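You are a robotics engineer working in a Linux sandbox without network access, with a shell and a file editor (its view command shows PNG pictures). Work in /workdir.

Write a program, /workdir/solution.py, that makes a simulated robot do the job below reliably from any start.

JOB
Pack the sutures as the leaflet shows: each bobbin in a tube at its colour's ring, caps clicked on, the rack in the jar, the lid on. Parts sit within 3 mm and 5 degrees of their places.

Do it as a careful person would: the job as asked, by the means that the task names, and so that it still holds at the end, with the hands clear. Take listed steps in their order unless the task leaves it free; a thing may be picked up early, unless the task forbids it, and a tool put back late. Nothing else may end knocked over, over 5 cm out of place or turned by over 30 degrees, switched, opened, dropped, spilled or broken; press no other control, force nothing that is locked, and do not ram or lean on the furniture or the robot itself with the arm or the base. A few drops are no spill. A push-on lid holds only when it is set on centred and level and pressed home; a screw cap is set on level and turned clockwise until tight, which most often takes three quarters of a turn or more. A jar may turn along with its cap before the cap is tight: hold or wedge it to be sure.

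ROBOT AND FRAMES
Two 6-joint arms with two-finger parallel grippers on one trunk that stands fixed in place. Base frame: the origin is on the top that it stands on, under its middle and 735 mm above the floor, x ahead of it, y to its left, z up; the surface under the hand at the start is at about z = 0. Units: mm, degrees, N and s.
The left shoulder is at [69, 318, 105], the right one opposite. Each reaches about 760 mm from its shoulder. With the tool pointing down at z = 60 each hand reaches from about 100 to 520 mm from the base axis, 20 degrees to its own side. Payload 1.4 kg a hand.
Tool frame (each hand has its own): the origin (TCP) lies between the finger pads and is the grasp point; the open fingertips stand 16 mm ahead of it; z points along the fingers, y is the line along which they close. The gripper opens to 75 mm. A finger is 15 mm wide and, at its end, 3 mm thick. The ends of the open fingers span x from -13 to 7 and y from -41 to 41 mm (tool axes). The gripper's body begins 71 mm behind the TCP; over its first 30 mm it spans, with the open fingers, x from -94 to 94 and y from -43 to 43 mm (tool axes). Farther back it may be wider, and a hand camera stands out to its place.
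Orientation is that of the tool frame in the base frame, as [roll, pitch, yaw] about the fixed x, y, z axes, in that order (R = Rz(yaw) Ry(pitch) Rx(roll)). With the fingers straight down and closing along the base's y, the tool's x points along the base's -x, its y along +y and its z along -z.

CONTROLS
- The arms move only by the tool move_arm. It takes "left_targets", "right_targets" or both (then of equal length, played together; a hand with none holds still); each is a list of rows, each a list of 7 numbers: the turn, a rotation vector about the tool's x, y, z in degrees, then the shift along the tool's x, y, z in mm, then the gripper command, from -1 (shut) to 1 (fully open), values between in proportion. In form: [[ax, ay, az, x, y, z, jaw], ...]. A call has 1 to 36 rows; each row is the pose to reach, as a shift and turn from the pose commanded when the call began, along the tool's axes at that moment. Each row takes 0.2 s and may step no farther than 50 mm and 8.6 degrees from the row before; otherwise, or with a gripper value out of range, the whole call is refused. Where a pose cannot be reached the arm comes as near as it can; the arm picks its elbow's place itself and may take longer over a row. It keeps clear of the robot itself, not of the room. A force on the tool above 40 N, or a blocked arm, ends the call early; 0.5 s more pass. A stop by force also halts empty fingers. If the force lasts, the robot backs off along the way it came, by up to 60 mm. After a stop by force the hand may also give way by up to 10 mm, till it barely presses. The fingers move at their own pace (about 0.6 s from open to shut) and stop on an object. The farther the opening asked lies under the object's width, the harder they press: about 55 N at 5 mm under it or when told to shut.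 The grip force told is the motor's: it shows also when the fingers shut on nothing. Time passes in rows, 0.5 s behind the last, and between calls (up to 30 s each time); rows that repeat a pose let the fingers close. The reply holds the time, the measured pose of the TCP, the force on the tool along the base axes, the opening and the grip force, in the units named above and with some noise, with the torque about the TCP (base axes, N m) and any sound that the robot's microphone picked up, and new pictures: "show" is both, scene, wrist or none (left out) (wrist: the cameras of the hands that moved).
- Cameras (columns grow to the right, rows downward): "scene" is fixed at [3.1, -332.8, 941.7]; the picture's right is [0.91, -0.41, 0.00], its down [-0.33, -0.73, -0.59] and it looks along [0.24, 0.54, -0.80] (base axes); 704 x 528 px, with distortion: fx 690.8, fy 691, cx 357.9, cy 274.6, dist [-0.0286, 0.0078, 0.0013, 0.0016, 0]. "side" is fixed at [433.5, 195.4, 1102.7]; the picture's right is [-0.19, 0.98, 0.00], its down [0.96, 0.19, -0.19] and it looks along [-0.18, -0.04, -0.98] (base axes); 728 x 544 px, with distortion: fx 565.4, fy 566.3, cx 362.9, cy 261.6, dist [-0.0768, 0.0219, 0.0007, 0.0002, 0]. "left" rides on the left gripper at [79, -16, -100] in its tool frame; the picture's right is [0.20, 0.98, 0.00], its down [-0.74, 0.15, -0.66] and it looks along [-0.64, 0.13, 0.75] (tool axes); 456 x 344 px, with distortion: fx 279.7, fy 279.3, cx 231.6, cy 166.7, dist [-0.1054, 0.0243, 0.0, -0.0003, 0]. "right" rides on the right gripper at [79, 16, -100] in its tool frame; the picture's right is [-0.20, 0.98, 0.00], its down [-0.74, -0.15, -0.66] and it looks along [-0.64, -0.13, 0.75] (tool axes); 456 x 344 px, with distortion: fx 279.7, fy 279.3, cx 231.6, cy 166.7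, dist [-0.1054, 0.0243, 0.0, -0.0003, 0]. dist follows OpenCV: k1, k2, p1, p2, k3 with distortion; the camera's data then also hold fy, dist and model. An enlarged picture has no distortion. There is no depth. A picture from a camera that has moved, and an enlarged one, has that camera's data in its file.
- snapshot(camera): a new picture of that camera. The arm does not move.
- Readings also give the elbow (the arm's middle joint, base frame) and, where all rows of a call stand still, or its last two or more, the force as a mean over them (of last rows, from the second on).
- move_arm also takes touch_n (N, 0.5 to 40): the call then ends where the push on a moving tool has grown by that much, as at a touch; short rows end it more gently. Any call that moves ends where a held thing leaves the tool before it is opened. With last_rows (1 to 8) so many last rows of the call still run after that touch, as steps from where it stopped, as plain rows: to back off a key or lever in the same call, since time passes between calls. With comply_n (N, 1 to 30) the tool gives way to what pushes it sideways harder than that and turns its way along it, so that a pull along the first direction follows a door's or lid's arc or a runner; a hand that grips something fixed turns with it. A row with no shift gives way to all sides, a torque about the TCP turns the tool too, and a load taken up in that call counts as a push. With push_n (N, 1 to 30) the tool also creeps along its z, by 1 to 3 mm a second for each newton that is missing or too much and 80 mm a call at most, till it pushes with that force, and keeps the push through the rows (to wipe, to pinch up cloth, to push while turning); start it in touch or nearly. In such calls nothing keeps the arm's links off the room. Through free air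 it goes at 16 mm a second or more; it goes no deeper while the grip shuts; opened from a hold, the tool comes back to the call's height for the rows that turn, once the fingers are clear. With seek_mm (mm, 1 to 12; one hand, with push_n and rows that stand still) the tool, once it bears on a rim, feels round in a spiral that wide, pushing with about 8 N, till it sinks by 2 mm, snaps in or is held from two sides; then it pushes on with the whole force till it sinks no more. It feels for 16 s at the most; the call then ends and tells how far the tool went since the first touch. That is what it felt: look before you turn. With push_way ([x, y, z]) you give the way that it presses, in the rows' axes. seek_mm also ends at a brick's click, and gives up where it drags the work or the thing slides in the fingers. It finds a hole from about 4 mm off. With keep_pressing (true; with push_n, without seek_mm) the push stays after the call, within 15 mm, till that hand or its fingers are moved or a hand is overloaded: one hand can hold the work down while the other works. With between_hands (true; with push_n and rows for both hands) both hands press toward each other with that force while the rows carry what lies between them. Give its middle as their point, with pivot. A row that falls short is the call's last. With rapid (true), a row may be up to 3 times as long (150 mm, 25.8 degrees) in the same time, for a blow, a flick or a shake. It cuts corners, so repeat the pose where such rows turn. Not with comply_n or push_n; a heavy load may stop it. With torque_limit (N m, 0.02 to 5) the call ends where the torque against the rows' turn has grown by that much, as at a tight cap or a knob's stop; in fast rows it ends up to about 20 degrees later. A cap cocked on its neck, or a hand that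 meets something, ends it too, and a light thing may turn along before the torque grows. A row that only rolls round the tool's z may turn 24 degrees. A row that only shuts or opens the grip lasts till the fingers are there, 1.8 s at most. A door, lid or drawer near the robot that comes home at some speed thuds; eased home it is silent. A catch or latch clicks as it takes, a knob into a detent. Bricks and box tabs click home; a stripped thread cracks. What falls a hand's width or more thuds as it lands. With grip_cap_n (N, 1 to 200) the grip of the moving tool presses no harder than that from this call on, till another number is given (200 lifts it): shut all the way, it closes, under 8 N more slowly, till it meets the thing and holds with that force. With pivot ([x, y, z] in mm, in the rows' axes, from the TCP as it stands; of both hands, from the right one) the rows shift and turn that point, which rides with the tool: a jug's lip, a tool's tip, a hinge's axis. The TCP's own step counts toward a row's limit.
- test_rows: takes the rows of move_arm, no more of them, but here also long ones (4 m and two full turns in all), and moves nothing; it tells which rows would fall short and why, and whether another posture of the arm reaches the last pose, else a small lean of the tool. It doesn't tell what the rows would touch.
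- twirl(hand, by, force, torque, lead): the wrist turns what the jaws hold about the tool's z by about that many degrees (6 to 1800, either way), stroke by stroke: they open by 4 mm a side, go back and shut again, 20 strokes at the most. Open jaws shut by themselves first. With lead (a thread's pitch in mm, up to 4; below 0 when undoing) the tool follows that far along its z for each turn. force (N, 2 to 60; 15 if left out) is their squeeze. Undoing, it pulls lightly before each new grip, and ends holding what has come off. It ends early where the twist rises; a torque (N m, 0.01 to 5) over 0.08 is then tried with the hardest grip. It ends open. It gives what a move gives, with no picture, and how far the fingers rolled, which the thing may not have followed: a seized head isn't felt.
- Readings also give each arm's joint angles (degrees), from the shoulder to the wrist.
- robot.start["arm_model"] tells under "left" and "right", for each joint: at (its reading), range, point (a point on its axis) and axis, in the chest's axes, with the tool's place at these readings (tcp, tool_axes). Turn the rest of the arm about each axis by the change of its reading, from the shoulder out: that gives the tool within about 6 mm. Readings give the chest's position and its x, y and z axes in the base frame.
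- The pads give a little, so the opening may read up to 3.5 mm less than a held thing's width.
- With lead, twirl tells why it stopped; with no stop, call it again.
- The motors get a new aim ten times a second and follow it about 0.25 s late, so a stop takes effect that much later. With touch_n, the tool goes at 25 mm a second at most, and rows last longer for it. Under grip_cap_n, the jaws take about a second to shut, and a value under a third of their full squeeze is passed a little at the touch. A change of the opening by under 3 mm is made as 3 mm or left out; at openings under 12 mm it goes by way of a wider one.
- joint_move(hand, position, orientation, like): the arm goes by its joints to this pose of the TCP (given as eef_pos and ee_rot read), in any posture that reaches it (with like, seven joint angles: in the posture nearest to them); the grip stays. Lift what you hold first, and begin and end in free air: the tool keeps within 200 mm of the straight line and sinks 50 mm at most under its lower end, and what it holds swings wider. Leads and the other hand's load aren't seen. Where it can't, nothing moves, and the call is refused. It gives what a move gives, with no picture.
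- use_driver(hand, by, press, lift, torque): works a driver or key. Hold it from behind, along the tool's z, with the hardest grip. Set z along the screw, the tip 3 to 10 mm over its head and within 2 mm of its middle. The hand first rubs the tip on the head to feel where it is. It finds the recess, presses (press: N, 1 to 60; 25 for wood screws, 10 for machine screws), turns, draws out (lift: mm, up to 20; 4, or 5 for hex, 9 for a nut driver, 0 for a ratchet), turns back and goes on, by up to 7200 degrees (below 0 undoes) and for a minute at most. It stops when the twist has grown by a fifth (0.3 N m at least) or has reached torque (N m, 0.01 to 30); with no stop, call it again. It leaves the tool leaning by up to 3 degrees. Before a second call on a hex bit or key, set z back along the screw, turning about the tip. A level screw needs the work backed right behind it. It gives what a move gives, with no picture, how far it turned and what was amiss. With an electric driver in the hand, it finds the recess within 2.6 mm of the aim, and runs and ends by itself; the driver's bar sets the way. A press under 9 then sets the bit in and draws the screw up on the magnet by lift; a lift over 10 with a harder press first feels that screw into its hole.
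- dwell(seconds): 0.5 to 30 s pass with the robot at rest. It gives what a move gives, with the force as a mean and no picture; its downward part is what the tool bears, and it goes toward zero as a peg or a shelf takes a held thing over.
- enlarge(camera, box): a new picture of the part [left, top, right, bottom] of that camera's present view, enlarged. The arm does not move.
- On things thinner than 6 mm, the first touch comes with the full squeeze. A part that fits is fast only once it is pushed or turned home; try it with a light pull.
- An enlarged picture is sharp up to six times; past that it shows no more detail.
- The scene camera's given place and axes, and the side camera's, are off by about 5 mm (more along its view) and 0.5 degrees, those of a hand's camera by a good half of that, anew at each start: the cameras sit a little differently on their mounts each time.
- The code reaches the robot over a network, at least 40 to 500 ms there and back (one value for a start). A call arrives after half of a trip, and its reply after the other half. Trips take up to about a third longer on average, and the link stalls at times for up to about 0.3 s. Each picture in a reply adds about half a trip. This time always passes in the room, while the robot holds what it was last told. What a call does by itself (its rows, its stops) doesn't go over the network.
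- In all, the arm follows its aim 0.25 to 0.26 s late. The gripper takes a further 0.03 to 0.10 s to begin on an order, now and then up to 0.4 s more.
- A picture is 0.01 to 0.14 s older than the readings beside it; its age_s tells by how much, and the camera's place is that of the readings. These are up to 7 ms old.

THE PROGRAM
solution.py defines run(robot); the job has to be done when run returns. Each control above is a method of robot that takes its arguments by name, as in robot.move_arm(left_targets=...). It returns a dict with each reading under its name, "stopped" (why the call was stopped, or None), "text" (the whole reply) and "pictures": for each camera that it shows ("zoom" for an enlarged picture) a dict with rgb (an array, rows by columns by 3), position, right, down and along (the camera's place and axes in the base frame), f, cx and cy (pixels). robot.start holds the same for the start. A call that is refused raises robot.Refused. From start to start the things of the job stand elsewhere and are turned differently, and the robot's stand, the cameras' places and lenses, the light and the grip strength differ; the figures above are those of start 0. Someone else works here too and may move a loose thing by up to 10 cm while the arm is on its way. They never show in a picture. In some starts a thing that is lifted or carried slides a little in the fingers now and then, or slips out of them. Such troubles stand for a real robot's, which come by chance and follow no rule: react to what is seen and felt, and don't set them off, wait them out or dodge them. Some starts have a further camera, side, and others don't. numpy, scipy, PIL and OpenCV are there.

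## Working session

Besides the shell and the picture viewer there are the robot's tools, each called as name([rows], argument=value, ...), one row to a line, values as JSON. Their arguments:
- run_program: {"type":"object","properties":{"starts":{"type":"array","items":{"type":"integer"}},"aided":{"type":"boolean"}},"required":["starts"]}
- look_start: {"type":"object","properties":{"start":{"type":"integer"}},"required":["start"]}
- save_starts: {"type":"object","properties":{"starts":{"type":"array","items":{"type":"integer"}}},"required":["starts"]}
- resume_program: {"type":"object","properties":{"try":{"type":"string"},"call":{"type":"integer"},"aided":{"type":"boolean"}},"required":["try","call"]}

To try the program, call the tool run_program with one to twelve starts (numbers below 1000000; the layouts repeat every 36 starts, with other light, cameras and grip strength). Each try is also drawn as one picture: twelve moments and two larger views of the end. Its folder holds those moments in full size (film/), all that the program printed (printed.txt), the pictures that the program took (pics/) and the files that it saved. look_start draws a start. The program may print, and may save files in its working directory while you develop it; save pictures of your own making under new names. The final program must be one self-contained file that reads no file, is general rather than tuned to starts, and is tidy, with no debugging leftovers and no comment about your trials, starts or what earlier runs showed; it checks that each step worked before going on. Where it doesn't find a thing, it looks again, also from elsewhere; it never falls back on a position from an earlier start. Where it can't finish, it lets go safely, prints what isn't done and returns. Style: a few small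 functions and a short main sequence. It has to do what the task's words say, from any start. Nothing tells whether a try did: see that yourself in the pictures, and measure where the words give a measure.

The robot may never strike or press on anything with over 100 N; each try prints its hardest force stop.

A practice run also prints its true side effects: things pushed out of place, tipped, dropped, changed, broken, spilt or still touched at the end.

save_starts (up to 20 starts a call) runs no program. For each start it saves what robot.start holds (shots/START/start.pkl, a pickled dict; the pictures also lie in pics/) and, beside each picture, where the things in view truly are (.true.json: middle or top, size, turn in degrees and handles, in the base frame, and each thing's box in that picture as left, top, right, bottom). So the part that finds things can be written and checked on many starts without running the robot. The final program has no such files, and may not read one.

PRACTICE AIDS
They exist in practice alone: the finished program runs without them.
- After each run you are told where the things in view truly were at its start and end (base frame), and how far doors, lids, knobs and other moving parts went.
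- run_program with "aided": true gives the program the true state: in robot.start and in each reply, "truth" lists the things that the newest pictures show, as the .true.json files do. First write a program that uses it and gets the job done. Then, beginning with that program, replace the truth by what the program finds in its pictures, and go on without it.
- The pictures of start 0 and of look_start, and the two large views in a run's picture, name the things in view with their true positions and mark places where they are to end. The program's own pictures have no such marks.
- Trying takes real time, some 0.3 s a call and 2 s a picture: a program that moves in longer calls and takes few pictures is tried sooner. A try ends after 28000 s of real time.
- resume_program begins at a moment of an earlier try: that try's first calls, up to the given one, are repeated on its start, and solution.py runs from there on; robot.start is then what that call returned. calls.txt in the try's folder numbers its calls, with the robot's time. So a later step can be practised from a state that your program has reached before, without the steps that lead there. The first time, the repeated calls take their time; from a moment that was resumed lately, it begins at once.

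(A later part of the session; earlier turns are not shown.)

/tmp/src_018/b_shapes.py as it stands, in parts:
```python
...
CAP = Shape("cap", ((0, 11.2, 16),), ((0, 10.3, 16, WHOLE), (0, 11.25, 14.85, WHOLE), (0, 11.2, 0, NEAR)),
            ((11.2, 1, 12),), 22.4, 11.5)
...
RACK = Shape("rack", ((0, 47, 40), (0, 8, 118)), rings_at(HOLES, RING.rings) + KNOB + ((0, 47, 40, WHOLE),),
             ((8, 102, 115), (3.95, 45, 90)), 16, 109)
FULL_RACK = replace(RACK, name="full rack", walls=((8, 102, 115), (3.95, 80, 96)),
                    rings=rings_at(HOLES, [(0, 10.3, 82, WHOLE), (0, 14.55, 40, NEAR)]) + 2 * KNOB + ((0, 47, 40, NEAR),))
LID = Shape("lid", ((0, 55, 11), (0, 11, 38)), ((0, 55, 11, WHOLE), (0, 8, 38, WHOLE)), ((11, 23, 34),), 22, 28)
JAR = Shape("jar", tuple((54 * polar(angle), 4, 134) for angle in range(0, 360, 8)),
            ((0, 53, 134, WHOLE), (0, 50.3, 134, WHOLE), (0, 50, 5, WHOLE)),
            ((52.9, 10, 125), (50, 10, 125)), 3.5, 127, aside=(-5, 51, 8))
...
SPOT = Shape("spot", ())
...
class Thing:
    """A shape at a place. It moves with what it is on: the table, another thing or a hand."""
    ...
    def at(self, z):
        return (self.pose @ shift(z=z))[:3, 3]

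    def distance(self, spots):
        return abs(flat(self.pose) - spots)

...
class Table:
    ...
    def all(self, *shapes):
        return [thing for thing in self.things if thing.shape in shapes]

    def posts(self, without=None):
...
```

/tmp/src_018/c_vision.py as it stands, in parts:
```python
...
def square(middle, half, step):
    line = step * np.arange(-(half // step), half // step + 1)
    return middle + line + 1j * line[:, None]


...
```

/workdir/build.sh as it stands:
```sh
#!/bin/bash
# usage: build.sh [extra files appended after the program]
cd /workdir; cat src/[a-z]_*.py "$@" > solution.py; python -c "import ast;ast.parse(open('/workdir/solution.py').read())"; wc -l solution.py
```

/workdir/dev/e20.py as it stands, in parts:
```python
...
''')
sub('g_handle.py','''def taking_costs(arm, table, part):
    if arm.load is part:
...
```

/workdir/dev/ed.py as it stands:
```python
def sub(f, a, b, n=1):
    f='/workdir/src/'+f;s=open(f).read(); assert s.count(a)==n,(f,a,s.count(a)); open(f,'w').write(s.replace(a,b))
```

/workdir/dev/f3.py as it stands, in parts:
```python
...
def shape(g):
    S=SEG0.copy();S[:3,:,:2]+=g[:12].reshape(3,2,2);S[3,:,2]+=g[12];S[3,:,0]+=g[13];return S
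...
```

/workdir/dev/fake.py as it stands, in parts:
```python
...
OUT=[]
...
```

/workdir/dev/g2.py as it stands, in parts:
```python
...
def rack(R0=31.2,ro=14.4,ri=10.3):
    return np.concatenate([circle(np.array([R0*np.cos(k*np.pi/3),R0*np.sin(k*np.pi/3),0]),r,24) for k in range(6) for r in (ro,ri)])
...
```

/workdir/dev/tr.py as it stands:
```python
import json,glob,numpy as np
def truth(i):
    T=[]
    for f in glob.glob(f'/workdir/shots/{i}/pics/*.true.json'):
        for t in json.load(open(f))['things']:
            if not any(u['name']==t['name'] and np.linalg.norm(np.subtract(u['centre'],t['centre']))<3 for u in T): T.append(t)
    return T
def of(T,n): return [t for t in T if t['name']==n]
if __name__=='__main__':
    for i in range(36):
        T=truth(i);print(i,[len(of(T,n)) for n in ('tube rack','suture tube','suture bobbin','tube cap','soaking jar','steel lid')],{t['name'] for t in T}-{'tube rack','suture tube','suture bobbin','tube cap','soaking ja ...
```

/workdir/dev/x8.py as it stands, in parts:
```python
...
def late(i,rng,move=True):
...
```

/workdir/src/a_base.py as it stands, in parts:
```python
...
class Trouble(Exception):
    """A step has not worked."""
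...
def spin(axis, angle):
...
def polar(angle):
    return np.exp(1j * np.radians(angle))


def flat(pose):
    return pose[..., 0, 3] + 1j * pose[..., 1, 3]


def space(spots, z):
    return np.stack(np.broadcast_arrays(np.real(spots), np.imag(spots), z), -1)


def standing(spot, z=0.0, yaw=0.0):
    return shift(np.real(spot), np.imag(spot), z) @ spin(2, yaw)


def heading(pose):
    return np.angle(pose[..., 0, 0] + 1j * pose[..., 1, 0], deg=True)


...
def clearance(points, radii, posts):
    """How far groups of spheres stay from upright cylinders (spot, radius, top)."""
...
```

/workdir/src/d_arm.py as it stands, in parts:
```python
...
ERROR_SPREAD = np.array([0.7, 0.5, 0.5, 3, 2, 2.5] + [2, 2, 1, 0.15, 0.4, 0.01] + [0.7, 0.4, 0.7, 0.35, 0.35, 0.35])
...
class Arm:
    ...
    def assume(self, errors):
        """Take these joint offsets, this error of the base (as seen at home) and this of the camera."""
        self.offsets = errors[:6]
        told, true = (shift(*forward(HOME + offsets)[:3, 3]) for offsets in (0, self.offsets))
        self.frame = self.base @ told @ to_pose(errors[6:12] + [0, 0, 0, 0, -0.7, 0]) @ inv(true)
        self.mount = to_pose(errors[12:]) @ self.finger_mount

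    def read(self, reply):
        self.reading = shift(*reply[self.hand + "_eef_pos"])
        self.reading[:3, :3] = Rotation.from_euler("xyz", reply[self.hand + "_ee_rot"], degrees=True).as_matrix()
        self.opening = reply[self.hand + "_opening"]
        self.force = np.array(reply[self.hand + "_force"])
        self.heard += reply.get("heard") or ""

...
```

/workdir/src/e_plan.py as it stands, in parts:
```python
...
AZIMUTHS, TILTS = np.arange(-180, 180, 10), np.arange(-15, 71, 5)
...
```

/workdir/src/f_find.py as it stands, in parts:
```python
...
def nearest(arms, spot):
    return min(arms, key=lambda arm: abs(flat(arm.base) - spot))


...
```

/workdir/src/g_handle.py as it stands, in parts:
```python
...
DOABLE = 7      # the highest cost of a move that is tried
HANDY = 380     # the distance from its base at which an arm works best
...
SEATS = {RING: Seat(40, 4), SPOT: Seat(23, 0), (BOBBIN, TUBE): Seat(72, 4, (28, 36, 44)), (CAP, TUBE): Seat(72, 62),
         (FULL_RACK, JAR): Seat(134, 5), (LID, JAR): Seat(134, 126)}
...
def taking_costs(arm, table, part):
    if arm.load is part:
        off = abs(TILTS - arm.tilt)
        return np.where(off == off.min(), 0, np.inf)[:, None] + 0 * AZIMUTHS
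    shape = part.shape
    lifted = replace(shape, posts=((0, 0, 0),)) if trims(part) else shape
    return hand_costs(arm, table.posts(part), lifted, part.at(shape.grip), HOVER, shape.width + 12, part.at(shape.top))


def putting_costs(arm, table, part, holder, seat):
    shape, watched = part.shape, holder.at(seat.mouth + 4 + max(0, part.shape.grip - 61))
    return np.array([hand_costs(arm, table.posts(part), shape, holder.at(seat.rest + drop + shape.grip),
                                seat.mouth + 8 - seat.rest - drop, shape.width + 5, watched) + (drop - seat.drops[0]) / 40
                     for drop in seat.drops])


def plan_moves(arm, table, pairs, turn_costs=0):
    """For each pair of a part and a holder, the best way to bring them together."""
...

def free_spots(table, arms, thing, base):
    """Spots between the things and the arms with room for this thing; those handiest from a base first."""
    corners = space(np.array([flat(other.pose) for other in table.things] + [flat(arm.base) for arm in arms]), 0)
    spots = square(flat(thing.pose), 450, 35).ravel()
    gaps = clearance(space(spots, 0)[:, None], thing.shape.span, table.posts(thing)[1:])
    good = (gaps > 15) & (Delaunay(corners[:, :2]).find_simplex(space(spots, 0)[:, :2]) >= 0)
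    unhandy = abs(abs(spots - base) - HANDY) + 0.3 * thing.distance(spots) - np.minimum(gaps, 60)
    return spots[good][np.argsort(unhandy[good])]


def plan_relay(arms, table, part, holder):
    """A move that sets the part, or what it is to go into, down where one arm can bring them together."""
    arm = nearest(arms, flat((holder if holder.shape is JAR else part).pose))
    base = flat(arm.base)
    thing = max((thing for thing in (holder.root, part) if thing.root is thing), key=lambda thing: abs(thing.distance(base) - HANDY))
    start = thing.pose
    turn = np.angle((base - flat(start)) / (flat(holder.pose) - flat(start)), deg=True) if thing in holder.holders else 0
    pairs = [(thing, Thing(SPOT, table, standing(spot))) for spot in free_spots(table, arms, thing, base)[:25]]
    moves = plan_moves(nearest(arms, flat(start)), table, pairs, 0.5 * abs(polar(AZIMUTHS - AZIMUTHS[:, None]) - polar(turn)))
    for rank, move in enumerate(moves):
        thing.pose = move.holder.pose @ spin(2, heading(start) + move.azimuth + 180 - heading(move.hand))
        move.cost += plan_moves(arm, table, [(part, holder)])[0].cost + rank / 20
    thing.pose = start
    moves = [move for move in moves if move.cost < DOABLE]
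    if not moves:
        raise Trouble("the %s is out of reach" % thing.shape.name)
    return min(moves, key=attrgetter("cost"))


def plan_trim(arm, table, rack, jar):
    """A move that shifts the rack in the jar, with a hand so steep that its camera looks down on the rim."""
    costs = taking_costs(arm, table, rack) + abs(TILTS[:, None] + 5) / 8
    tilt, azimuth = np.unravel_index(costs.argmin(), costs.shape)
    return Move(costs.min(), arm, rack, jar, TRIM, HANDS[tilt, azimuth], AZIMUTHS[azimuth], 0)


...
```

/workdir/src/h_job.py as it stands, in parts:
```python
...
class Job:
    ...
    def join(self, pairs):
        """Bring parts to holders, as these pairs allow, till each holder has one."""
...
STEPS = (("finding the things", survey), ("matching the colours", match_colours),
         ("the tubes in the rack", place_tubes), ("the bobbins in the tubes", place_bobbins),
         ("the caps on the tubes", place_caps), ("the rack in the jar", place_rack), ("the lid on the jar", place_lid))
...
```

```bash
cd /workdir/dev && cat > x6.py <<'E'
from x8 import *
for seed in (0,1):
    job,_=late(50,np.random.default_rng(seed),False);tab=job.table;arm=job.both[1]
    e=np.random.default_rng(seed).normal(size=18)*ERROR_SPREAD;e[:6]=[0.03,0.36,-0.16,-0.65,-0.21,-2.58];arm.assume(e)
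    (rack,),(jar,)=tab.all(RACK),tab.all(JAR)
    rack.pose=standing(373.6-121.3j,0,-91);rack.shape=FULL_RACK
    jar.pose=standing(719.8-307.2j,1.5)
    c=taking_costs(arm,tab,jar);print(e[6:12],c.min(1)[-5:])
    sp=free_spots(tab,[arm],jar,flat(arm.base));print(len(sp))
    for s in sp[:25]:
        p=putting_costs(arm,tab,jar,Thing(SPOT,tab,standing(s)),SEATS[SPOT])[0]
        print(np.round(s),round(abs(s-flat(arm.base))),p.min(1)[-7:])
E
python x6.py
```

```text
[ 2.61  1.89 -0.7  -0.19 -0.25  0.  ] [ inf  inf 0.65 0.81 1.  ]
8
(300+8j) 390 [0.25 0.44 0.74 1.21  inf  inf  inf]
(335-237j) 282 [0.25 0.44 0.74 1.21  inf  inf  inf]
(720-307j) 660 [inf inf inf inf inf inf inf]
(685-272j) 625 [ inf  inf 0.85 1.22  inf  inf  inf]
(300-307j) 240 [0.25 0.44 0.74 1.22  inf  inf  inf]
(685-307j) 625 [ inf  inf 0.84 1.22  inf  inf  inf]
(300-272j) 241 [0.25 0.44 0.74 1.22  inf  inf  inf]
(300-237j) 248 [0.25 0.44 0.74 1.22  inf  inf  inf]
[-1.07  1.16  0.36  0.04  0.01  0.01] [ inf  inf 0.66 0.81 1.  ]
8
(300+8j) 390 [0.23 0.39 0.64 1.01 1.54  inf  inf]
(335-237j) 282 [0.23 0.39 0.64 1.01 1.54  inf  inf]
(720-307j) 660 [ inf  inf  inf  inf 1.56  inf  inf]
(685-272j) 625 [ inf  inf 0.83 1.01 1.53  inf  inf]
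(300-307j) 240 [0.23 0.39 0.64 1.01 1.55  inf  inf]
(685-307j) 625 [ inf  inf 0.81 1.01 1.53  inf  inf]
(300-272j) 241 [0.23 0.39 0.64 1.01 1.55  inf  inf]
(300-237j) 248 [0.23 0.39 0.64 1.01 1.55  inf  inf]
```

```bash
cd /workdir/dev && cp -r ../src /tmp/src_019 && python - <<'E'
from ed import sub
s=open('../src/g_handle.py').read()
a=s.index('def plan_relay(');b=s.index('def plan_trim(')
new='''def relays(arms, table, thing, part, holder):
    """The moves that set a thing down elsewhere, each rated by what it and the part's move after it cost."""
    arm = nearest(arms, flat((holder if holder.shape is JAR else part).pose))
    base, start = flat(arm.base), thing.pose
    turn = np.angle((base - flat(start)) / (flat(holder.pose) - flat(start)), deg=True) if thing in holder.holders else 0
    turn_costs = 0.5 * abs(polar(AZIMUTHS - AZIMUTHS[:, None]) - polar(turn))
    pairs = [(thing, Thing(SPOT, table, standing(spot))) for spot in free_spots(table, arms, thing, base)[:25]]
    rated = []
    for rank, move in enumerate(plan_moves(nearest(arms, flat(start)), table, pairs, turn_costs)):
        if move.cost < DOABLE:
            thing.pose = move.holder.pose @ spin(2, heading(start) + move.azimuth + 180 - heading(move.hand))
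            gain = unhandiness(flat(start), base) - unhandiness(flat(thing.pose), base)
            rated.append((move.cost + plan_moves(arm, table, [(part, holder)])[0].cost + rank / 20 - gain / 100, move))
    thing.pose = start
    return rated


def plan_relay(arms, table, part, holder):
    """A move that sets the part, or what it is to go into, down where one arm can bring them together."""
    loose = [thing for thing in (holder.root, part) if thing.root is thing and (thing.shape, part.shape) != (JAR, LID)]
    rated = [one for thing in loose for one in relays(arms, table, thing, part, holder)]
    if not rated:
        raise Trouble("the %s is out of reach" % part.shape.name)
    return min(rated, key=itemgetter(0))[1]


'''
s=s[:a]+new+s[b:]
open('../src/g_handle.py','w').write(s)
sub('g_handle.py','''def free_spots(''','''def unhandiness(spots, base):
    return abs(abs(spots - base) - HANDY)


def free_spots(''')
sub('g_handle.py','''    unhandy = abs(abs(spots - base) - HANDY) + 0.3 * thing.distance(spots) - np.minimum(gaps, 60)
    return spots[good][np.argsort(unhandy[good])]''','''    costs = unhandiness(spots, base) + 0.3 * thing.distance(spots) - np.minimum(gaps, 60)
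    return spots[good][np.argsort(costs[good])]''')
sub('g_handle.py','''    shape, watched = part.shape, holder.at(seat.mouth + 4 + max(0, part.shape.grip - 61))
''','''    shape = part.shape
    watched = holder.at(shape.top if holder.shape is SPOT else seat.mouth + 4 + max(0, shape.grip - 61))
''')
E
cat > x6.py <<'E'
from x8 import *
for i,R,J in ((50,373.6-121.3j,719.8-307.2j),(54,291.9+237.1j,533.7-114j)):
  for seed in range(6):
    rng=np.random.default_rng(seed)
    job,_=late(i,rng,False);tab=job.table;OUT.clear();note='';t0=time.time()
    (rack,),(jar,)=tab.all(RACK),tab.all(JAR)
    rack.pose=standing(R,0,-91)
    jar.pose=standing(J,1.5)
    try:
        for name,step in STEPS[-2:]: step(job)
    except Trouble as e: note+=f' FAIL {name}: {e}'
    print(i,note,round(time.time()-t0),'s',[' '.join(map(str,[o[1][0],o[2],o[4],o[6],o[8]] if o[0]=='MOVE' else o[:1])) for o in OUT],np.round(flat(jar.pose)),job.robot.bad[:3],flush=True)
E
python x6.py
```

```text
50  7 s ['r jar spot 1.1 55', 'r full rack jar 0.24 30', 'RECOVER', 'r full rack jar 1.34 5', 'r lid jar 0.02 20'] (300+8j) [('load', 'full rack', np.float64(3.0)), ('load', 'lid', np.float64(-5.0))]
50  6 s ['r jar spot 1.37 60', 'r full rack jar 0.31 30', 'RECOVER', 'r full rack jar 1.66 5', 'r lid jar 0.03 25'] (300+8j) [('load', 'full rack', np.float64(3.0)), ('load', 'lid', np.float64(-5.0))]
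50  6 s ['r jar spot 1.35 60', 'r full rack jar 0.3 30', 'RECOVER', 'r full rack jar 1.58 5', 'r lid jar 0.03 25'] (300+8j) [('load', 'full rack', np.float64(3.0)), ('load', 'lid', np.float64(-5.0))]
50  8 s ['r jar spot 1.11 55', 'r full rack jar 0.22 30', 'RECOVER', 'r full rack jar 1.27 5', 'r lid jar 0.02 20'] (300+8j) [('load', 'full rack', np.float64(3.0)), ('load', 'lid', np.float64(-5.0))]
50  7 s ['r jar spot 1.35 60', 'r full rack jar 0.35 30', 'RECOVER', 'r full rack jar 1.8 5', 'r lid jar 0.03 25'] (300+8j) [('load', 'full rack', np.float64(3.0)), ('load', 'lid', np.float64(-5.0))]
50  7 s ['r jar spot 1.35 60', 'r full rack jar 0.32 30', 'RECOVER', 'r full rack jar 1.57 5', 'r lid jar 0.03 25'] (300+8j) [('load', 'full rack', np.float64(3.0)), ('load', 'lid', np.float64(-5.0))]Traceback (most recent call last):
  File "/workdir/dev/x6.py", line 5, in <module>
    job,_=late(i,rng,False);tab=job.table;OUT.clear();note='';t0=time.time()
          ~~~~^^^^^^^^^^^^^
  File "/workdir/dev/x8.py", line 4, in late
    job=make(i);tab=job.table
  File "/workdir/dev/fake.py", line 39, in make
    tab,rack,arm,arms=world(i);rob=Fake(load(i));job=Job(rob);rob.job=job;job.table=tab;rob.bad=[];rob.part=None
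                      ~~~~~^^^
  File "/workdir/dev/p1.py", line 4, in world
    S=load(i);rob=types.SimpleNamespace(start=S);T=truth(i);tab=Table()
  File "/workdir/dev/mont.py", line 2, in load
    def load(i): return pickle.load(open(f'/workdir/shots/{i}/start.pkl','rb'))
                                    ~~~~^^^^^^^^^^^^^^^^^^^^^^^^^^^^^^^^^^^^^^
FileNotFoundError: [Errno 2] No such file or directory: '/workdir/shots/54/start.pkl'
```

```bash
cd /workdir/dev && sed -i 's/((50,373.6-121.3j,719.8-307.2j),(54,/((18,/; s/533.7-114j)):/533.7-114j),):/' x6.py && python x6.py; L=""; M=""; for i in $(seq 0 35); do L="$L $i:0 $i:1"; M="$M $i:3 $i:5"; done; (timeout 550 python x8.py $L > /tmp/a.txt & timeout 550 python x8.py $M > /tmp/b.txt; wait); cat /tmp/a.txt /tmp/b.txt | sed "s/\[('load', 'full rack', np.float64(3.0)), ('load', 'lid', np.float64(-5.0))\]//; s/'RECOVER the full rack does not sit right', //; s/full rack/R/g" | awk '/FAIL|spot|hand|load/' | cut -c1-230; wc -l /tmp/a.txt /tmp/b.txt
```

```text
18  3 s ['r full rack jar 1.36 40', 'RECOVER', 'r full rack jar 4.47 30', 'r lid jar 0.1 30'] (534-114j) [('load', 'full rack', np.float64(3.0)), ('load', 'lid', np.float64(-5.0))]
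18  3 s ['r full rack jar 1.75 45', 'RECOVER', 'r full rack jar 5.17 35', 'r lid jar 0.19 35'] (534-114j) [('load', 'full rack', np.float64(3.0)), ('load', 'lid', np.float64(-5.0))]
18  3 s ['r full rack jar 1.79 45', 'RECOVER', 'r full rack jar 5.17 35', 'r lid jar 0.15 30'] (534-114j) [('load', 'full rack', np.float64(3.0)), ('load', 'lid', np.float64(-5.0))]
18  3 s ['r full rack jar 1.09 40', 'RECOVER', 'r full rack jar 4.46 30', 'r lid jar 0.09 30'] (534-114j) [('load', 'full rack', np.float64(3.0)), ('load', 'lid', np.float64(-5.0))]
18  3 s ['r full rack jar 1.91 45', 'RECOVER', 'r full rack jar 5.17 35', 'r lid jar 0.18 30'] (534-114j) [('load', 'full rack', np.float64(3.0)), ('load', 'lid', np.float64(-5.0))]
18  2 s ['r full rack jar 1.99 45', 'RECOVER', 'r full rack jar 5.17 35', 'r lid jar 0.13 30'] (534-114j) [('load', 'full rack', np.float64(3.0)), ('load', 'lid', np.float64(-5.0))]
1:1 jar->544-79j 6 s ['r jar spot 0.19 35', 'r R jar 1.8 45', 'r R jar 1.7 5', 'r lid jar 0.03 25'] 
14:0  6 s ['r jar spot 1.19 55', 'r R jar 0.24 30', 'r R jar 1.39 5', 'r lid jar 0.03 20'] 
14:1 lid->606-163j 7 s ['r jar spot 1.17 55', 'r R jar 0.25 30', 'r R jar 1.41 5', 'r lid jar 0.09 30'] 
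18:1 rack->374+249j 5 s ['l R spot 0.12 30', 'r R jar 1.78 45', 'r R jar 5.17 35', 'r lid jar 0.19 35'] 
24:1 jar->656-284j 8 s ['r jar spot 0.46 40', 'r R jar 0.26 30', 'r R jar 1.45 5', 'r lid jar 0.02 20'] 
26:0  7 s ['r jar spot 1.37 60', 'r R jar 0.27 30', 'r R jar 1.53 5', 'r lid jar 0.04 25'] 
26:1 rack->401-257j 8 s ['r jar spot 1.66 65', 'r R jar 0.27 30', 'r R jar 1.41 5', 'r lid jar 0.03 25'] 
27:0  4 s ['r jar spot 0.57 45', 'r R jar 1.48 35', 'r R jar 1.88 5', 'r lid jar 0.14 25'] 
27:1 rack->436-89j 6 s ['r jar spot 0.55 45', 'r R jar 0.36 30', 'r R jar 1.76 5', 'r lid jar 0.03 25'] 
29:1 jar->585-71j 6 s ['r jar spot 0.51 45', 'r R jar 1.78 45', 'r R jar 2.44 10', 'r lid jar 0.03 25'] 
30:0  FAIL the rack in the jar: the R is out of reach 7 s ['r R spot 0.01 20', 'r R spot 0.01 20', 'r R spot 0.01 20', 'r R spot 0.01 20', 'r R spot 0.01 20', 'r R spot 0.01 20', 'r R spot 0.01 20', 'r R spot 0.01 20', 'r R spot 0
30:1 lid->537-201j 6 s ['r jar spot 0.34 40', 'r R jar 0.25 30', 'r R jar 1.4 5', 'r lid jar 0.1 25'] 
32:1 jar->591-190j 8 s ['r jar spot 0.22 35', 'r R jar 0.27 30', 'r R jar 1.41 5', 'r lid jar 0.03 20'] 
1:3 rack->399+234j 7 s ['l R spot 0.08 25', 'r R jar 0.52 35', 'r R jar 3.78 25', 'r lid jar 0.06 25'] 
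14:3 lid->469-145j 6 s ['r jar spot 1.35 60', 'r R jar 0.31 30', 'r R jar 1.6 5', 'r lid jar 0.03 25'] 
14:5 lid->522-109j 6 s ['r jar spot 1.35 55', 'r R jar 0.24 30', 'r R jar 1.48 5', 'r lid jar 0.03 20'] 
26:3 lid->627-327j 6 s ['r jar spot 1.66 65', 'r R jar 0.41 35', 'r R jar 2.63 15', 'r lid jar 0.19 35'] 
26:5 rack->263-248j 6 s ['r jar spot 1.65 65', 'r R jar 0.48 35', 'r R jar 1.98 5', 'r lid jar 0.03 25'] 
27:3 lid->488-205j 4 s ['r jar spot 0.49 40', 'r R jar 1.21 35', 'r R jar 1.41 0', 'r lid jar 0.09 25'] 
27:5 jar->716-251j 7 s ['r jar spot 1.29 60', 'r R jar 0.8 40', 'r R jar 4.13 25', 'r lid jar 0.09 30'] 
29:5 rack->264+301j 6 s ['l R spot 0.13 25', 'r R jar 1.91 45', 'r R jar 5.16 35', 'r lid jar 0.18 30'] 
30:3 rack->333-120j 4 s ['r jar spot 0.33 40', 'r R jar 1.95 45', 'r R jar 5.18 35', 'r lid jar 0.19 35'] 
30:5 jar->647-355j 4 s ['r jar spot 0.52 45', 'r R jar 1.9 45', 'r R jar 5.18 35', 'r lid jar 0.19 35'] 
32:5 jar->622-148j 6 s ['r jar spot 0.46 40', 'r R jar 0.26 30', 'r R jar 1.42 5', 'r lid jar 0.03 20'] 
   72 /tmp/a.txt
   72 /tmp/b.txt
  144 total
```

```bash
cd /workdir/dev && cat > x9.py <<'E'
from x8 import *
i,seed=30,0
job,note=late(i,np.random.default_rng([i,seed]),seed%2);tab=job.table;arm=job.both[1]
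(rack,),(jar,)=tab.all(RACK),tab.all(JAR);rack.shape=FULL_RACK
for t in tab.things:
    if t.root is t and t.shape is not CAP: print(t.shape.name,np.round(flat(t.pose)),round(t.distance(flat(arm.base))),round(heading(t.pose)))
print(arm.offsets)
print('take jar',taking_costs(arm,tab,jar).min(1))
print('take rack',taking_costs(arm,tab,rack).min(1))
print('put rack',putting_costs(arm,tab,rack,jar,SEATS[FULL_RACK,JAR])[0].min(1))
sp=free_spots(tab,[arm],jar,flat(arm.base));print(len(sp))
for s in sp[:25]:
    p=putting_costs(arm,tab,jar,Thing(SPOT,tab,standing(s)),SEATS[SPOT])[0]
    print(np.round(s),round(abs(s-flat(arm.base))),p.min(1)[-9:])
print([(round(c,2),np.round(flat(m.holder.pose))) for c,m in relays([arm],tab,jar,rack,jar)])
print([(round(c,2),np.round(flat(m.holder.pose))) for c,m in relays([arm],tab,rack,rack,jar)])
E
python x9.py
```

```text
full rack (303-112j) 307 160
block of tubes (349+35j) 442 137
block of bobbins (192-168j) 186 122
tray of caps (401-326j) 342 -34
jar (628-289j) 568 0
lid (504-162j) 465 0
[-0.04 -0.06  0.12 -2.98  0.37 -0.79]
take jar [ inf  inf  inf  inf  inf  inf  inf  inf  inf  inf  inf 0.38 0.26 0.36 0.49 0.64 0.81 1.  ]
take rack [1.18 1.14 1.18 1.29 0.43 0.12 0.03 0.   0.01 0.04 0.09 0.16 0.25 0.36 0.49 0.65 0.83 1.05]
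put rack [inf inf inf inf inf inf inf inf inf inf inf inf inf inf inf inf inf inf]
3
(628-289j) 568 [ inf  inf 0.55 0.26 0.36 0.49 0.64 0.81 1.  ]
(593-289j) 533 [ inf 0.14 0.16 0.25 0.36 0.49 0.64 0.81 1.  ]
(593-254j) 535 [ inf 0.15 0.16 0.25 0.36 0.49 0.64 0.81 1.  ]
[(np.float64(14.51), np.complex128(628-289j)), (np.float64(14.21), np.complex128(593-289j)), (np.float64(14.28), np.complex128(593-254j))]
[(np.float64(13.73), np.complex128(338-112j)), (np.float64(13.83), np.complex128(303-77j)), (np.float64(13.7), np.complex128(373-147j)), (np.float64(14.16), np.complex128(303-112j)), (np.float64(14.11), np.complex128(338-147j)), (np.float64(14.28), np.complex128(268-77j)), (np.float64(14.51), np.complex128(303-147j)), (np.float64(14.63), np.complex128(268-112j)), (np.float64(18.05), np.complex128(128-252j))]
```

```bash
cd /workdir/dev && python - <<'E'
import cv2,numpy as np,os
ims=[]
for i in (30,14,26,27,24,18):
    ims.append(cv2.resize(cv2.imread(f'../shots/{i}/pics/000_scene.png'),(600,450)))
cv2.imwrite('../view/a.png',np.vstack([np.hstack(ims[:3]),np.hstack(ims[3:])]))
from tr import truth
print(sorted({t['name'] for i in range(36) for t in truth(i)}))
E
```

```text
['soaking jar', 'steel lid', 'suture bobbin', 'suture tube', 'tube cap', 'tube rack']
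```

View /workdir/view/a.png

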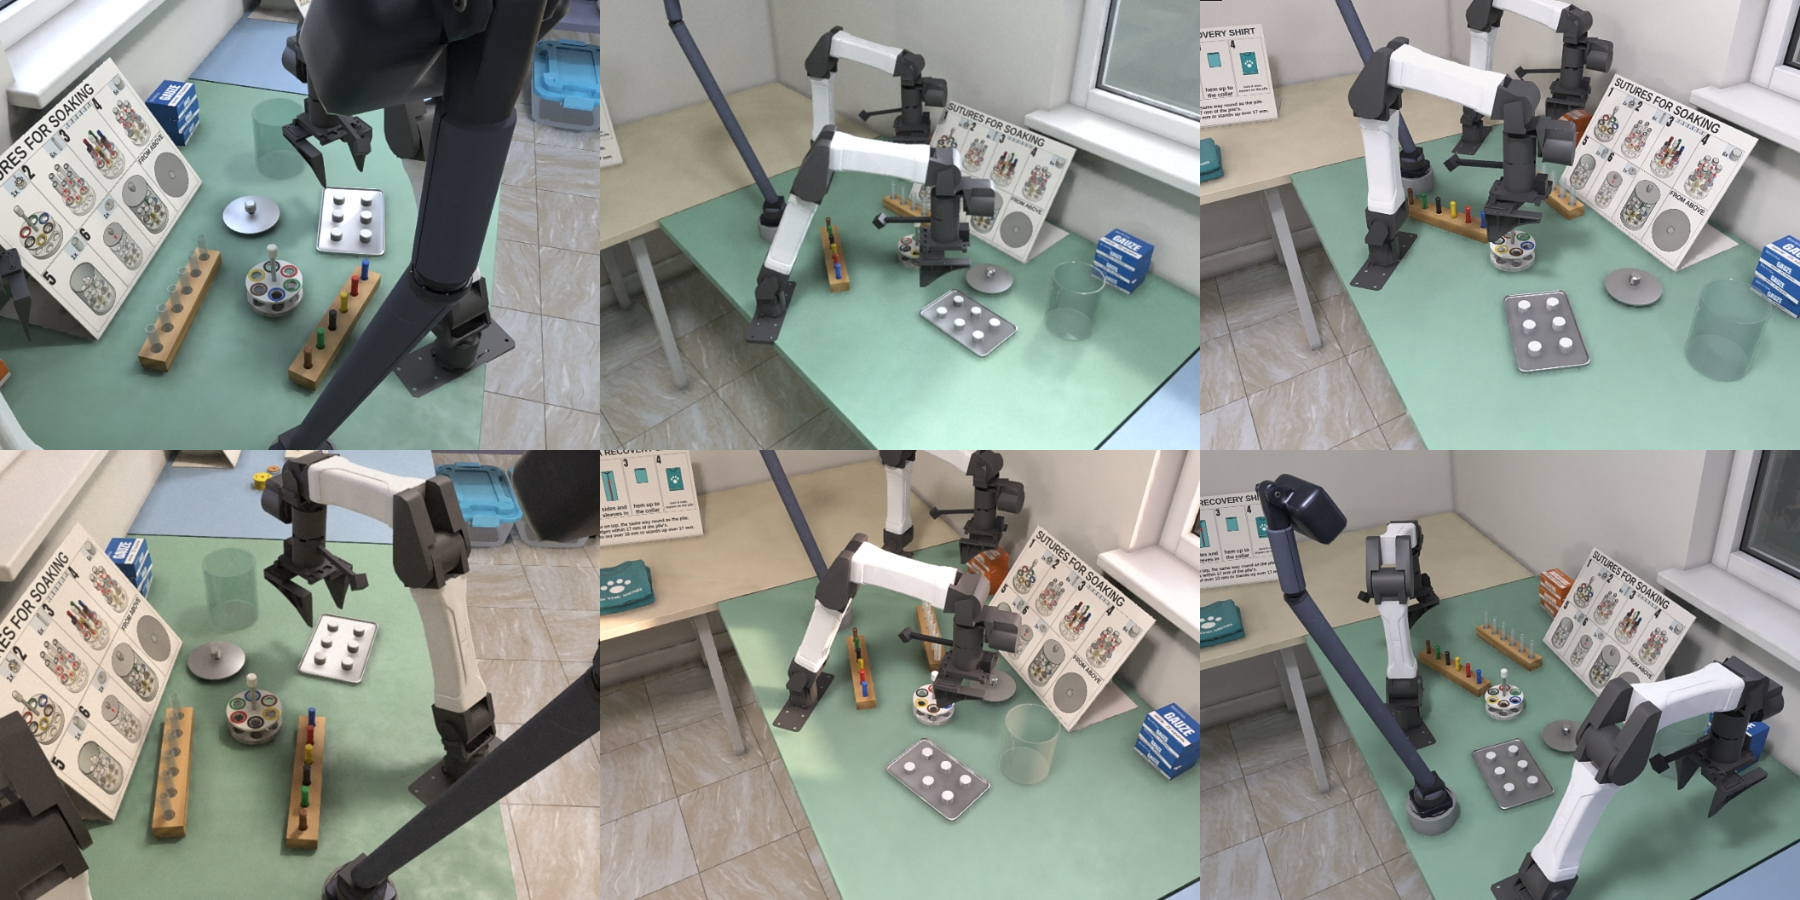

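```bash
cd /workdir/dev && python - <<'E'
from ed import sub
s=open('../src/g_handle.py').read()
a=s.index('def free_spots(');b=s.index('def relays(')
new='''def free_spots(table, arms, thing, base):
    """Some spots between the things and the arms with room for this thing; those handiest from a base first."""
    corners = np.array([flat(other.pose) for other in table.things] + [flat(arm.base) for arm in arms])
    spots = square(flat(thing.pose), 500, 8).ravel()
    spots = spots[Delaunay(space(corners, 0)[:, :2]).find_simplex(space(spots, 0)[:, :2]) >= 0]
    gaps = clearance(space(spots, 0)[:, None], thing.shape.span, table.posts(thing)[1:])
    costs = unhandiness(spots, base) + 0.3 * thing.distance(spots) - 2 * np.minimum(gaps, 40)
    chosen = []
    for spot in spots[gaps > 8][np.argsort(costs[gaps > 8])]:
        if len(chosen) < 25 and all(abs(spot - other) > 30 for other in chosen):
            chosen.append(spot)
    return chosen


'''
s=s[:a]+new+s[b:]
s=s.replace("free_spots(table, arms, thing, base)[:25]]","free_spots(table, arms, thing, base)]")
open('../src/g_handle.py','w').write(s)
E
python x9.py | tail -16
```

```text
block of bobbins (192-168j) 186 122
tray of caps (401-326j) 342 -34
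jar (628-289j) 568 0
lid (504-162j) 465 0
[-0.04 -0.06  0.12 -2.98  0.37 -0.79]
take jar [ inf  inf  inf  inf  inf  inf  inf  inf  inf  inf  inf 0.38 0.26 0.36 0.49 0.64 0.81 1.  ]
take rack [1.18 1.14 1.18 1.29 0.43 0.12 0.03 0.   0.01 0.04 0.09 0.16 0.25 0.36 0.49 0.65 0.83 1.05]
put rack [inf inf inf inf inf inf inf inf inf inf inf inf inf inf inf inf inf inf]
5
(604-289j) 544 [ inf 0.44 0.17 0.25 0.36 0.49 0.64 0.81 1.  ]
(572-281j) 512 [0.12 0.1  0.16 0.25 0.36 0.49 0.64 0.81 1.  ]
(596-257j) 538 [ inf 0.18 0.16 0.25 0.36 0.49 0.64 0.81 1.  ]
(132-305j) 72 [inf inf inf inf inf inf inf inf inf]
(132-273j) 77 [1.26 1.83  inf  inf  inf  inf  inf  inf  inf]
[(np.float64(14.27), np.complex128(604-289j)), (np.float64(2.12), np.complex128(572-281j)), (np.float64(14.3), np.complex128(596-257j))]
[(np.float64(13.77), np.complex128(327-104j)), (np.float64(13.75), np.complex128(351-128j)), (np.float64(13.9), np.complex128(303-80j)), (np.float64(13.58), np.complex128(383-128j)), (np.float64(14.06), np.complex128(271-56j)), (np.float64(14.32), np.complex128(295-112j)), (np.float64(14.32), np.complex128(319-136j)), (np.float64(13.82), np.complex128(359-96j)), (np.float64(13.97), np.complex128(383-160j)), (np.float64(13.97), np.complex128(335-72j)), (np.float64(14.08), np.complex128(303-48j)), (np.float64(14.64), np.complex128(271-88j)), (np.float64(14.46), np.complex128(351-160j)), (np.float64(14.83), np.complex128(319-168j)), (np.float64(15.03), np.complex128(287-144j)), (np.float64(15.13), np.complex128(263-120j)), (np.float64(18.52), np.complex128(143-304j)), (np.float64(17.29), np.complex128(175-304j)), (np.float64(18.65), np.complex128(119-240j)), (np.float64(17.92), np.complex128(151-272j))]
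```

```bash
cd /workdir/dev && python - <<'E'
from ed import sub
sub('g_handle.py','''    gaps = clearance(space(spots, 0)[:, None], thing.shape.span, table.posts(thing)[1:])
''','''    feet = [(flat(arm.base), 130, 105) for arm in arms]
    gaps = clearance(space(spots, 0)[:, None], thing.shape.span, [*table.posts(thing)[1:], *feet])
''')
E
L=""; M=""; for i in 14 24 26 27 30; do for s in 0 1 2 3 4 5 7; do L="$L $i:$s"; M="$M $i:$((s+10))"; done; done; (timeout 570 python x8.py $L > /tmp/a.txt & timeout 570 python x8.py $M > /tmp/b.txt; wait); cat /tmp/a.txt /tmp/b.txt | sort -n | sed "s/\[('load', 'full rack', np.float64(3.0)), ('load', 'lid', np.float64(-5.0))\]//; s/'RECOVER the full rack does not sit right', //; s/full rack/R/g; s/, 'r lid jar 0[^]]*//; s/'//g" | cut -c1-170; wc -l /tmp/a.txt /tmp/b.txt
```

```text
14:0  9 s [r jar spot 1.19 55, r R jar 0.24 30, r R jar 1.35 5] 
14:1 lid->606-163j 9 s [r jar spot 1.17 55, r R jar 0.24 30, r R jar 1.37 5] 
14:10  9 s [r jar spot 1.19 55, r R jar 0.25 30, r R jar 1.41 5] 
14:11 rack->462-100j 8 s [r jar spot 1.09 55, r R jar 0.22 30, r R jar 1.25 5] 
14:12  7 s [r jar spot 1.35 60, r R jar 0.3 30, r R jar 1.56 5] 
14:13 rack->345-42j 6 s [r jar spot 1.35 60, r R jar 0.38 35, r R jar 2.6 15] 
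14:14  9 s [r jar spot 1.35 60, r R jar 0.32 30, r R jar 1.64 5] 
14:15 lid->500-105j 12 s [r jar spot 1.1 55, r R jar 0.23 30, r R jar 1.28 5] 
14:17 lid->635-216j 9 s [r jar spot 1.17 55, r R jar 0.21 30, r R jar 1.26 5] 
14:2  8 s [r jar spot 1.12 55, r R jar 0.27 30, r R jar 1.43 5] 
14:3 lid->469-145j 7 s [r jar spot 1.35 60, r R jar 0.29 30, r R jar 1.54 5] 
14:4  9 s [r jar spot 1.13 55, r R jar 0.23 30, r R jar 1.28 5] 
14:5 lid->522-109j 9 s [r jar spot 1.35 55, r R jar 0.23 30, r R jar 1.45 5] 
14:7 rack->327-61j 11 s [r jar spot 1.3 60, r R jar 0.24 30, r R jar 1.35 5] 
24:0  3 s [r R jar 1.72 45, r R jar 5.19 35] 
24:1 jar->656-284j 9 s [r jar spot 0.47 40, r R jar 0.23 30, r R jar 1.3 5] 
24:10  3 s [r R jar 2.14 45, r R jar 5.22 35] 
24:11 rack->310-236j 3 s [r R jar 1.99 45, r R jar 5.21 35] 
24:12  3 s [r R jar 1.94 45, r R jar 5.2 35] 
24:13 lid->417-133j 3 s [r R jar 2.57 45, r R jar 5.26 35] 
24:14  4 s [r R jar 1.8 45, r R jar 5.18 35] 
24:15 lid->430-115j 7 s [r jar spot 0.21 35, r R jar 0.45 35, r R jar 2.92 15] 
24:17 rack->328-279j 3 s [r R jar 1.71 45, r R jar 5.18 35] 
24:2  4 s [r R jar 1.78 45, r R jar 5.18 35] 
24:3 lid->433-138j 3 s [r R jar 1.97 45, r R jar 5.18 35] 
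24:4  3 s [r R jar 1.97 45, r R jar 5.19 35] 
24:5 lid->438-65j 4 s [r R jar 1.7 45, r R jar 5.19 35] 
24:7 rack->344-280j 3 s [r R jar 1.83 45, r R jar 5.19 35] 
26:0  10 s [r jar spot 1.34 60, r R jar 0.24 30, r R jar 1.4 5] 
26:1 rack->401-257j 9 s [r jar spot 1.65 65, r R jar 0.3 30, r R jar 1.57 5] 
26:10  8 s [r jar spot 1.32 60, r R jar 0.23 30, r R jar 1.31 5] 
26:11 jar->789-430j FAIL the rack in the jar: the R is out of reach 13 s [r R spot 0.01 20, r R spot 0.01 20, r R spot 0.01 20, r R spot 0.01 20, r R spot 0.01 20, r R sp
26:12  8 s [r jar spot 1.45 60, r R jar 0.35 30, r R jar 1.71 5] 
26:13 jar->685-459j 7 s [r jar spot 1.03 55, r R jar 0.3 30, r R jar 1.63 5] [(load, R, np.float64(3.0)), (load, lid, np.float64(2.7)), (load, lid, np.float64(-5.0))]
26:14  7 s [r jar spot 1.65 65, r R jar 0.34 30, r R jar 1.67 5] 
26:15 rack->339-171j 7 s [r jar spot 1.69 60, r R jar 0.34 30, r R jar 1.62 5] [(load, R, np.float64(3.0)), (load, lid, np.float64(2.5)), (load, lid, np.float64(-5.0))]
26:17 rack->339-144j 7 s [r jar spot 1.69 65, r R jar 0.39 35, r R jar 2.55 10] 
26:2  8 s [r jar spot 1.65 65, r R jar 0.42 30, r R jar 1.96 5] 
26:3 lid->627-327j 6 s [r jar spot 1.65 65, r R jar 0.41 35, r R jar 2.62 15] 
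26:4  6 s [r jar spot 1.32 60, r R jar 0.24 30, r R jar 1.35 5] 
26:5 rack->263-248j 7 s [r jar spot 1.65 65, r R jar 0.48 35, r R jar 2.51 10] 
26:7 jar->798-444j FAIL the rack in the jar: the R is out of reach 13 s [r R spot 0.01 20, r R spot 0.0 20, r R spot 0.0 20, r R spot 0.0 20, r R spot 0.0 20, r R spot 0.
27:0  7 s [r jar spot 0.58 45, r R jar 0.35 30, r R jar 1.52 5] 
27:1 rack->436-89j 6 s [r jar spot 0.55 45, r R jar 0.36 30, r R jar 1.79 5] 
27:10  7 s [r jar spot 0.45 40, r R jar 0.26 30, r R jar 1.32 5] 
27:11 rack->389-155j 7 s [r jar spot 0.42 40, r R jar 0.26 30, r R jar 1.36 5] 
27:12  6 s [r jar spot 0.58 45, r R jar 0.36 30, r R jar 1.64 5] 
27:13 jar->681-200j 5 s [r jar spot 1.0 55, r R jar 0.85 40, r R jar 4.46 30] 
27:14  7 s [r jar spot 0.58 45, r R jar 0.29 30, r R jar 1.36 5] 
27:15 jar->620-327j 6 s [r jar spot 0.33 40, r R jar 0.87 40, r R jar 4.46 30] 
27:17 rack->408-171j 7 s [r jar spot 0.53 45, r R jar 0.24 30, r R jar 1.34 5] 
27:2  7 s [r jar spot 0.47 40, r R jar 0.27 30, r R jar 1.33 5] 
27:3 lid->488-205j 7 s [r jar spot 0.42 40, r R jar 0.26 30, r R jar 1.25 5] 
27:4  8 s [r jar spot 0.4 40, r R jar 0.23 30, r R jar 1.18 5] 
27:5 jar->716-251j 7 s [r jar spot 1.36 60, r R jar 0.26 30, r R jar 1.32 5] 
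27:7 lid->504-149j 6 s [r jar spot 0.58 45, r R jar 0.37 30, r R jar 1.67 5] 
30:0  5 s [r jar spot 0.51 45, r R jar 2.12 45, r R jar 5.18 35] 
30:1 lid->537-201j 7 s [r jar spot 0.34 40, r R jar 0.24 30, r R jar 1.32 5] 
30:10  4 s [r jar spot 0.3 35, r R jar 1.03 40, r R jar 4.46 30] 
30:11 rack->394-119j 6 s [r jar spot 0.39 40, r R jar 0.25 30, r R jar 1.23 5] 
30:12  5 s [r jar spot 0.33 40, r R jar 1.3 40, r R jar 4.48 30] 
30:13 lid->522-222j 8 s [r jar spot 0.34 40, r R jar 0.22 30, r R jar 1.2 5] 
30:14  5 s [r jar spot 0.52 45, r R jar 2.42 45, r R jar 5.23 35] 
30:15 rack->256-86j 8 s [r jar spot 0.35 40, r R jar 0.25 30, r R jar 1.26 5] 
30:17 rack->321-84j 4 s [r jar spot 0.34 40, r R jar 1.89 45, r R jar 5.11 30] 
30:2  5 s [r jar spot 0.34 40, r R jar 1.99 45, r R jar 5.14 30] 
30:3 rack->333-120j 5 s [r jar spot 0.33 40, r R jar 1.87 45, r R jar 4.58 30] 
30:4  4 s [r jar spot 0.37 40, r R jar 1.9 45, r R jar 5.18 35] 
30:5 jar->647-355j 5 s [r jar spot 0.52 45, r R jar 1.01 40, r R jar 4.46 30] 
30:7 rack->339-72j 4 s [r jar spot 0.51 45, r R jar 2.19 45, r R jar 5.18 35] 
   35 /tmp/a.txt
   35 /tmp/b.txt
   70 total
```

```bash
cd /workdir/dev && python - <<'E'
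from ed import sub
sub('g_handle.py','''    feet = [(flat(arm.base), 130, 105) for arm in arms]
    gaps = clearance(space(spots, 0)[:, None], thing.shape.span, [*table.posts(thing)[1:], *feet])
''','''    posts = [*table.posts(thing)[1:], *((flat(arm.base), 130, 0) for arm in arms),
             *((flat(other.pose), 65, 0) for other in table.all(RACK, FULL_RACK, JAR, LID) if other is not thing)]
    gaps = clearance(space(spots, 0)[:, None], thing.shape.span, posts)
''')
sub('g_handle.py','''            gain = unhandiness(flat(start), base) - unhandiness(flat(thing.pose), base)
            rated.append((move.cost + plan_moves(arm, table, [(part, holder)])[0].cost + rank / 20 - gain / 100, move))
''','''            after = plan_moves(arm, table, [(part, holder)])[0].cost
            gain = unhandiness(flat(start), base) - unhandiness(flat(thing.pose), base)
            if after < DOABLE or gain > 30:
                rated.append((move.cost + after + rank / 20 - gain / 100, move))
''')
sub('g_handle.py','''    """The moves that set a thing down elsewhere, each rated by what it and the part's move after it cost."""''','''    """The moves that set a thing down at a better spot, each rated together with the part's move after it."""''')
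E
(timeout 575 python fake.py $(seq 0 17) > /tmp/a.txt & timeout 575 python fake.py $(seq 18 35) > /tmp/b.txt; wait); cat /tmp/a.txt /tmp/b.txt | sed "s/\[('load', 'full rack', np.float64(3.0)), ('load', 'lid', np.float64(-5.0))\]//; s/'the full rack does not sit right', //; s/full rack/R/g; s/ cost//g; s/ tilt//g; s/ to / /g; s/right/r/g; s/left/l/g; s/, 'r lid jar 0[^]]*//; s/'//g; s/ az//g" | cut -c1-220
```

```text
0  276 19 s [r R jar 0.38 35, r R jar 1.72 5] 
1  273 19 s [r R jar 1.91 45, r R jar 3.39 20] 
2  275 20 s [r R jar 0.4 35, r R jar 2.6 15] 
3  270 17 s [r R jar 0.39 35, r R jar 3.15 20] 
4  275 15 s [r R jar 2.23 45, r R jar 1.66 5] 
5  272 19 s [r R jar 0.3 30, r R jar 1.63 5] 
6  276 18 s [r R jar 0.76 40, r R jar 3.8 25] 
7  274 19 s [r R jar 0.4 35, r R jar 1.88 5] 
8  275 17 s [r R jar 0.36 35, r R jar 1.74 5] 
9  275 16 s [r R jar 0.38 35, r R jar 2.77 15] 
10  273 15 s [r R jar 0.45 35, r R jar 2.59 15] 
11  278 15 s [r R jar 0.41 35, r R jar 2.85 10] 
12  274 18 s [r R jar 0.81 35, r R jar 3.79 25] 
13  276 20 s [r R jar 0.37 35, r R jar 1.82 5] 
14  299 17 s [r rack spot 0.87 25, r jar spot 1.29 60, r R jar 0.23 30, r R jar 1.17 5] 
15  278 16 s [r R jar 0.39 35, r R jar 1.32 5] 
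16  276 16 s [r R jar 0.37 35, r R jar 1.94 5] 
17  275 18 s [r R jar 0.37 35, r R jar 2.6 15] 
18  270 17 s [r R jar 1.86 45, r R jar 4.55 30] 
19  271 19 s [r R jar 0.76 40, r R jar 3.78 25] 
20  272 19 s [r R jar 0.24 30, r R jar 1.27 5] 
21  272 19 s [r R jar 0.23 30, r R jar 1.25 5] 
22  274 18 s [r R jar 0.48 35, r R jar 3.78 25] 
23  271 20 s [r R jar 0.47 35, r R jar 3.78 25] 
24  274 14 s [r R jar 1.8 45, r R jar 5.18 35] 
25  272 18 s [r R jar 0.49 35, r R jar 3.78 25] 
26  288 18 s [r jar spot 1.42 60, r R jar 0.34 30, r R jar 1.87 5] 
27  285 16 s [r tube ring 5.2 15, r jar spot 0.46 40, r R jar 0.95 40, r R jar 4.46 30] 
28  273 17 s [r R jar 1.84 45, r R jar 1.98 5] 
29  273 14 s [r R jar 1.89 45, r R jar 4.68 30] 
30  284 14 s [r jar spot 0.35 40, r R jar 1.95 45, r R jar 5.18 35] 
31  272 19 s [r R jar 0.36 35, r R jar 3.09 10] 
32  269 16 s [r R jar 1.38 40, r R jar 4.48 30] 
33  271 17 s [r R jar 0.51 35, r R jar 3.78 25] 
34  272 16 s [r R jar 0.83 40, r R jar 3.78 25] 
35  271 19 s [r R jar 0.83 40, r R jar 1.44 5] 
```

```bash
cd /workdir && ./build.sh dev/debug.py
```

```text
1535 solution.py
```

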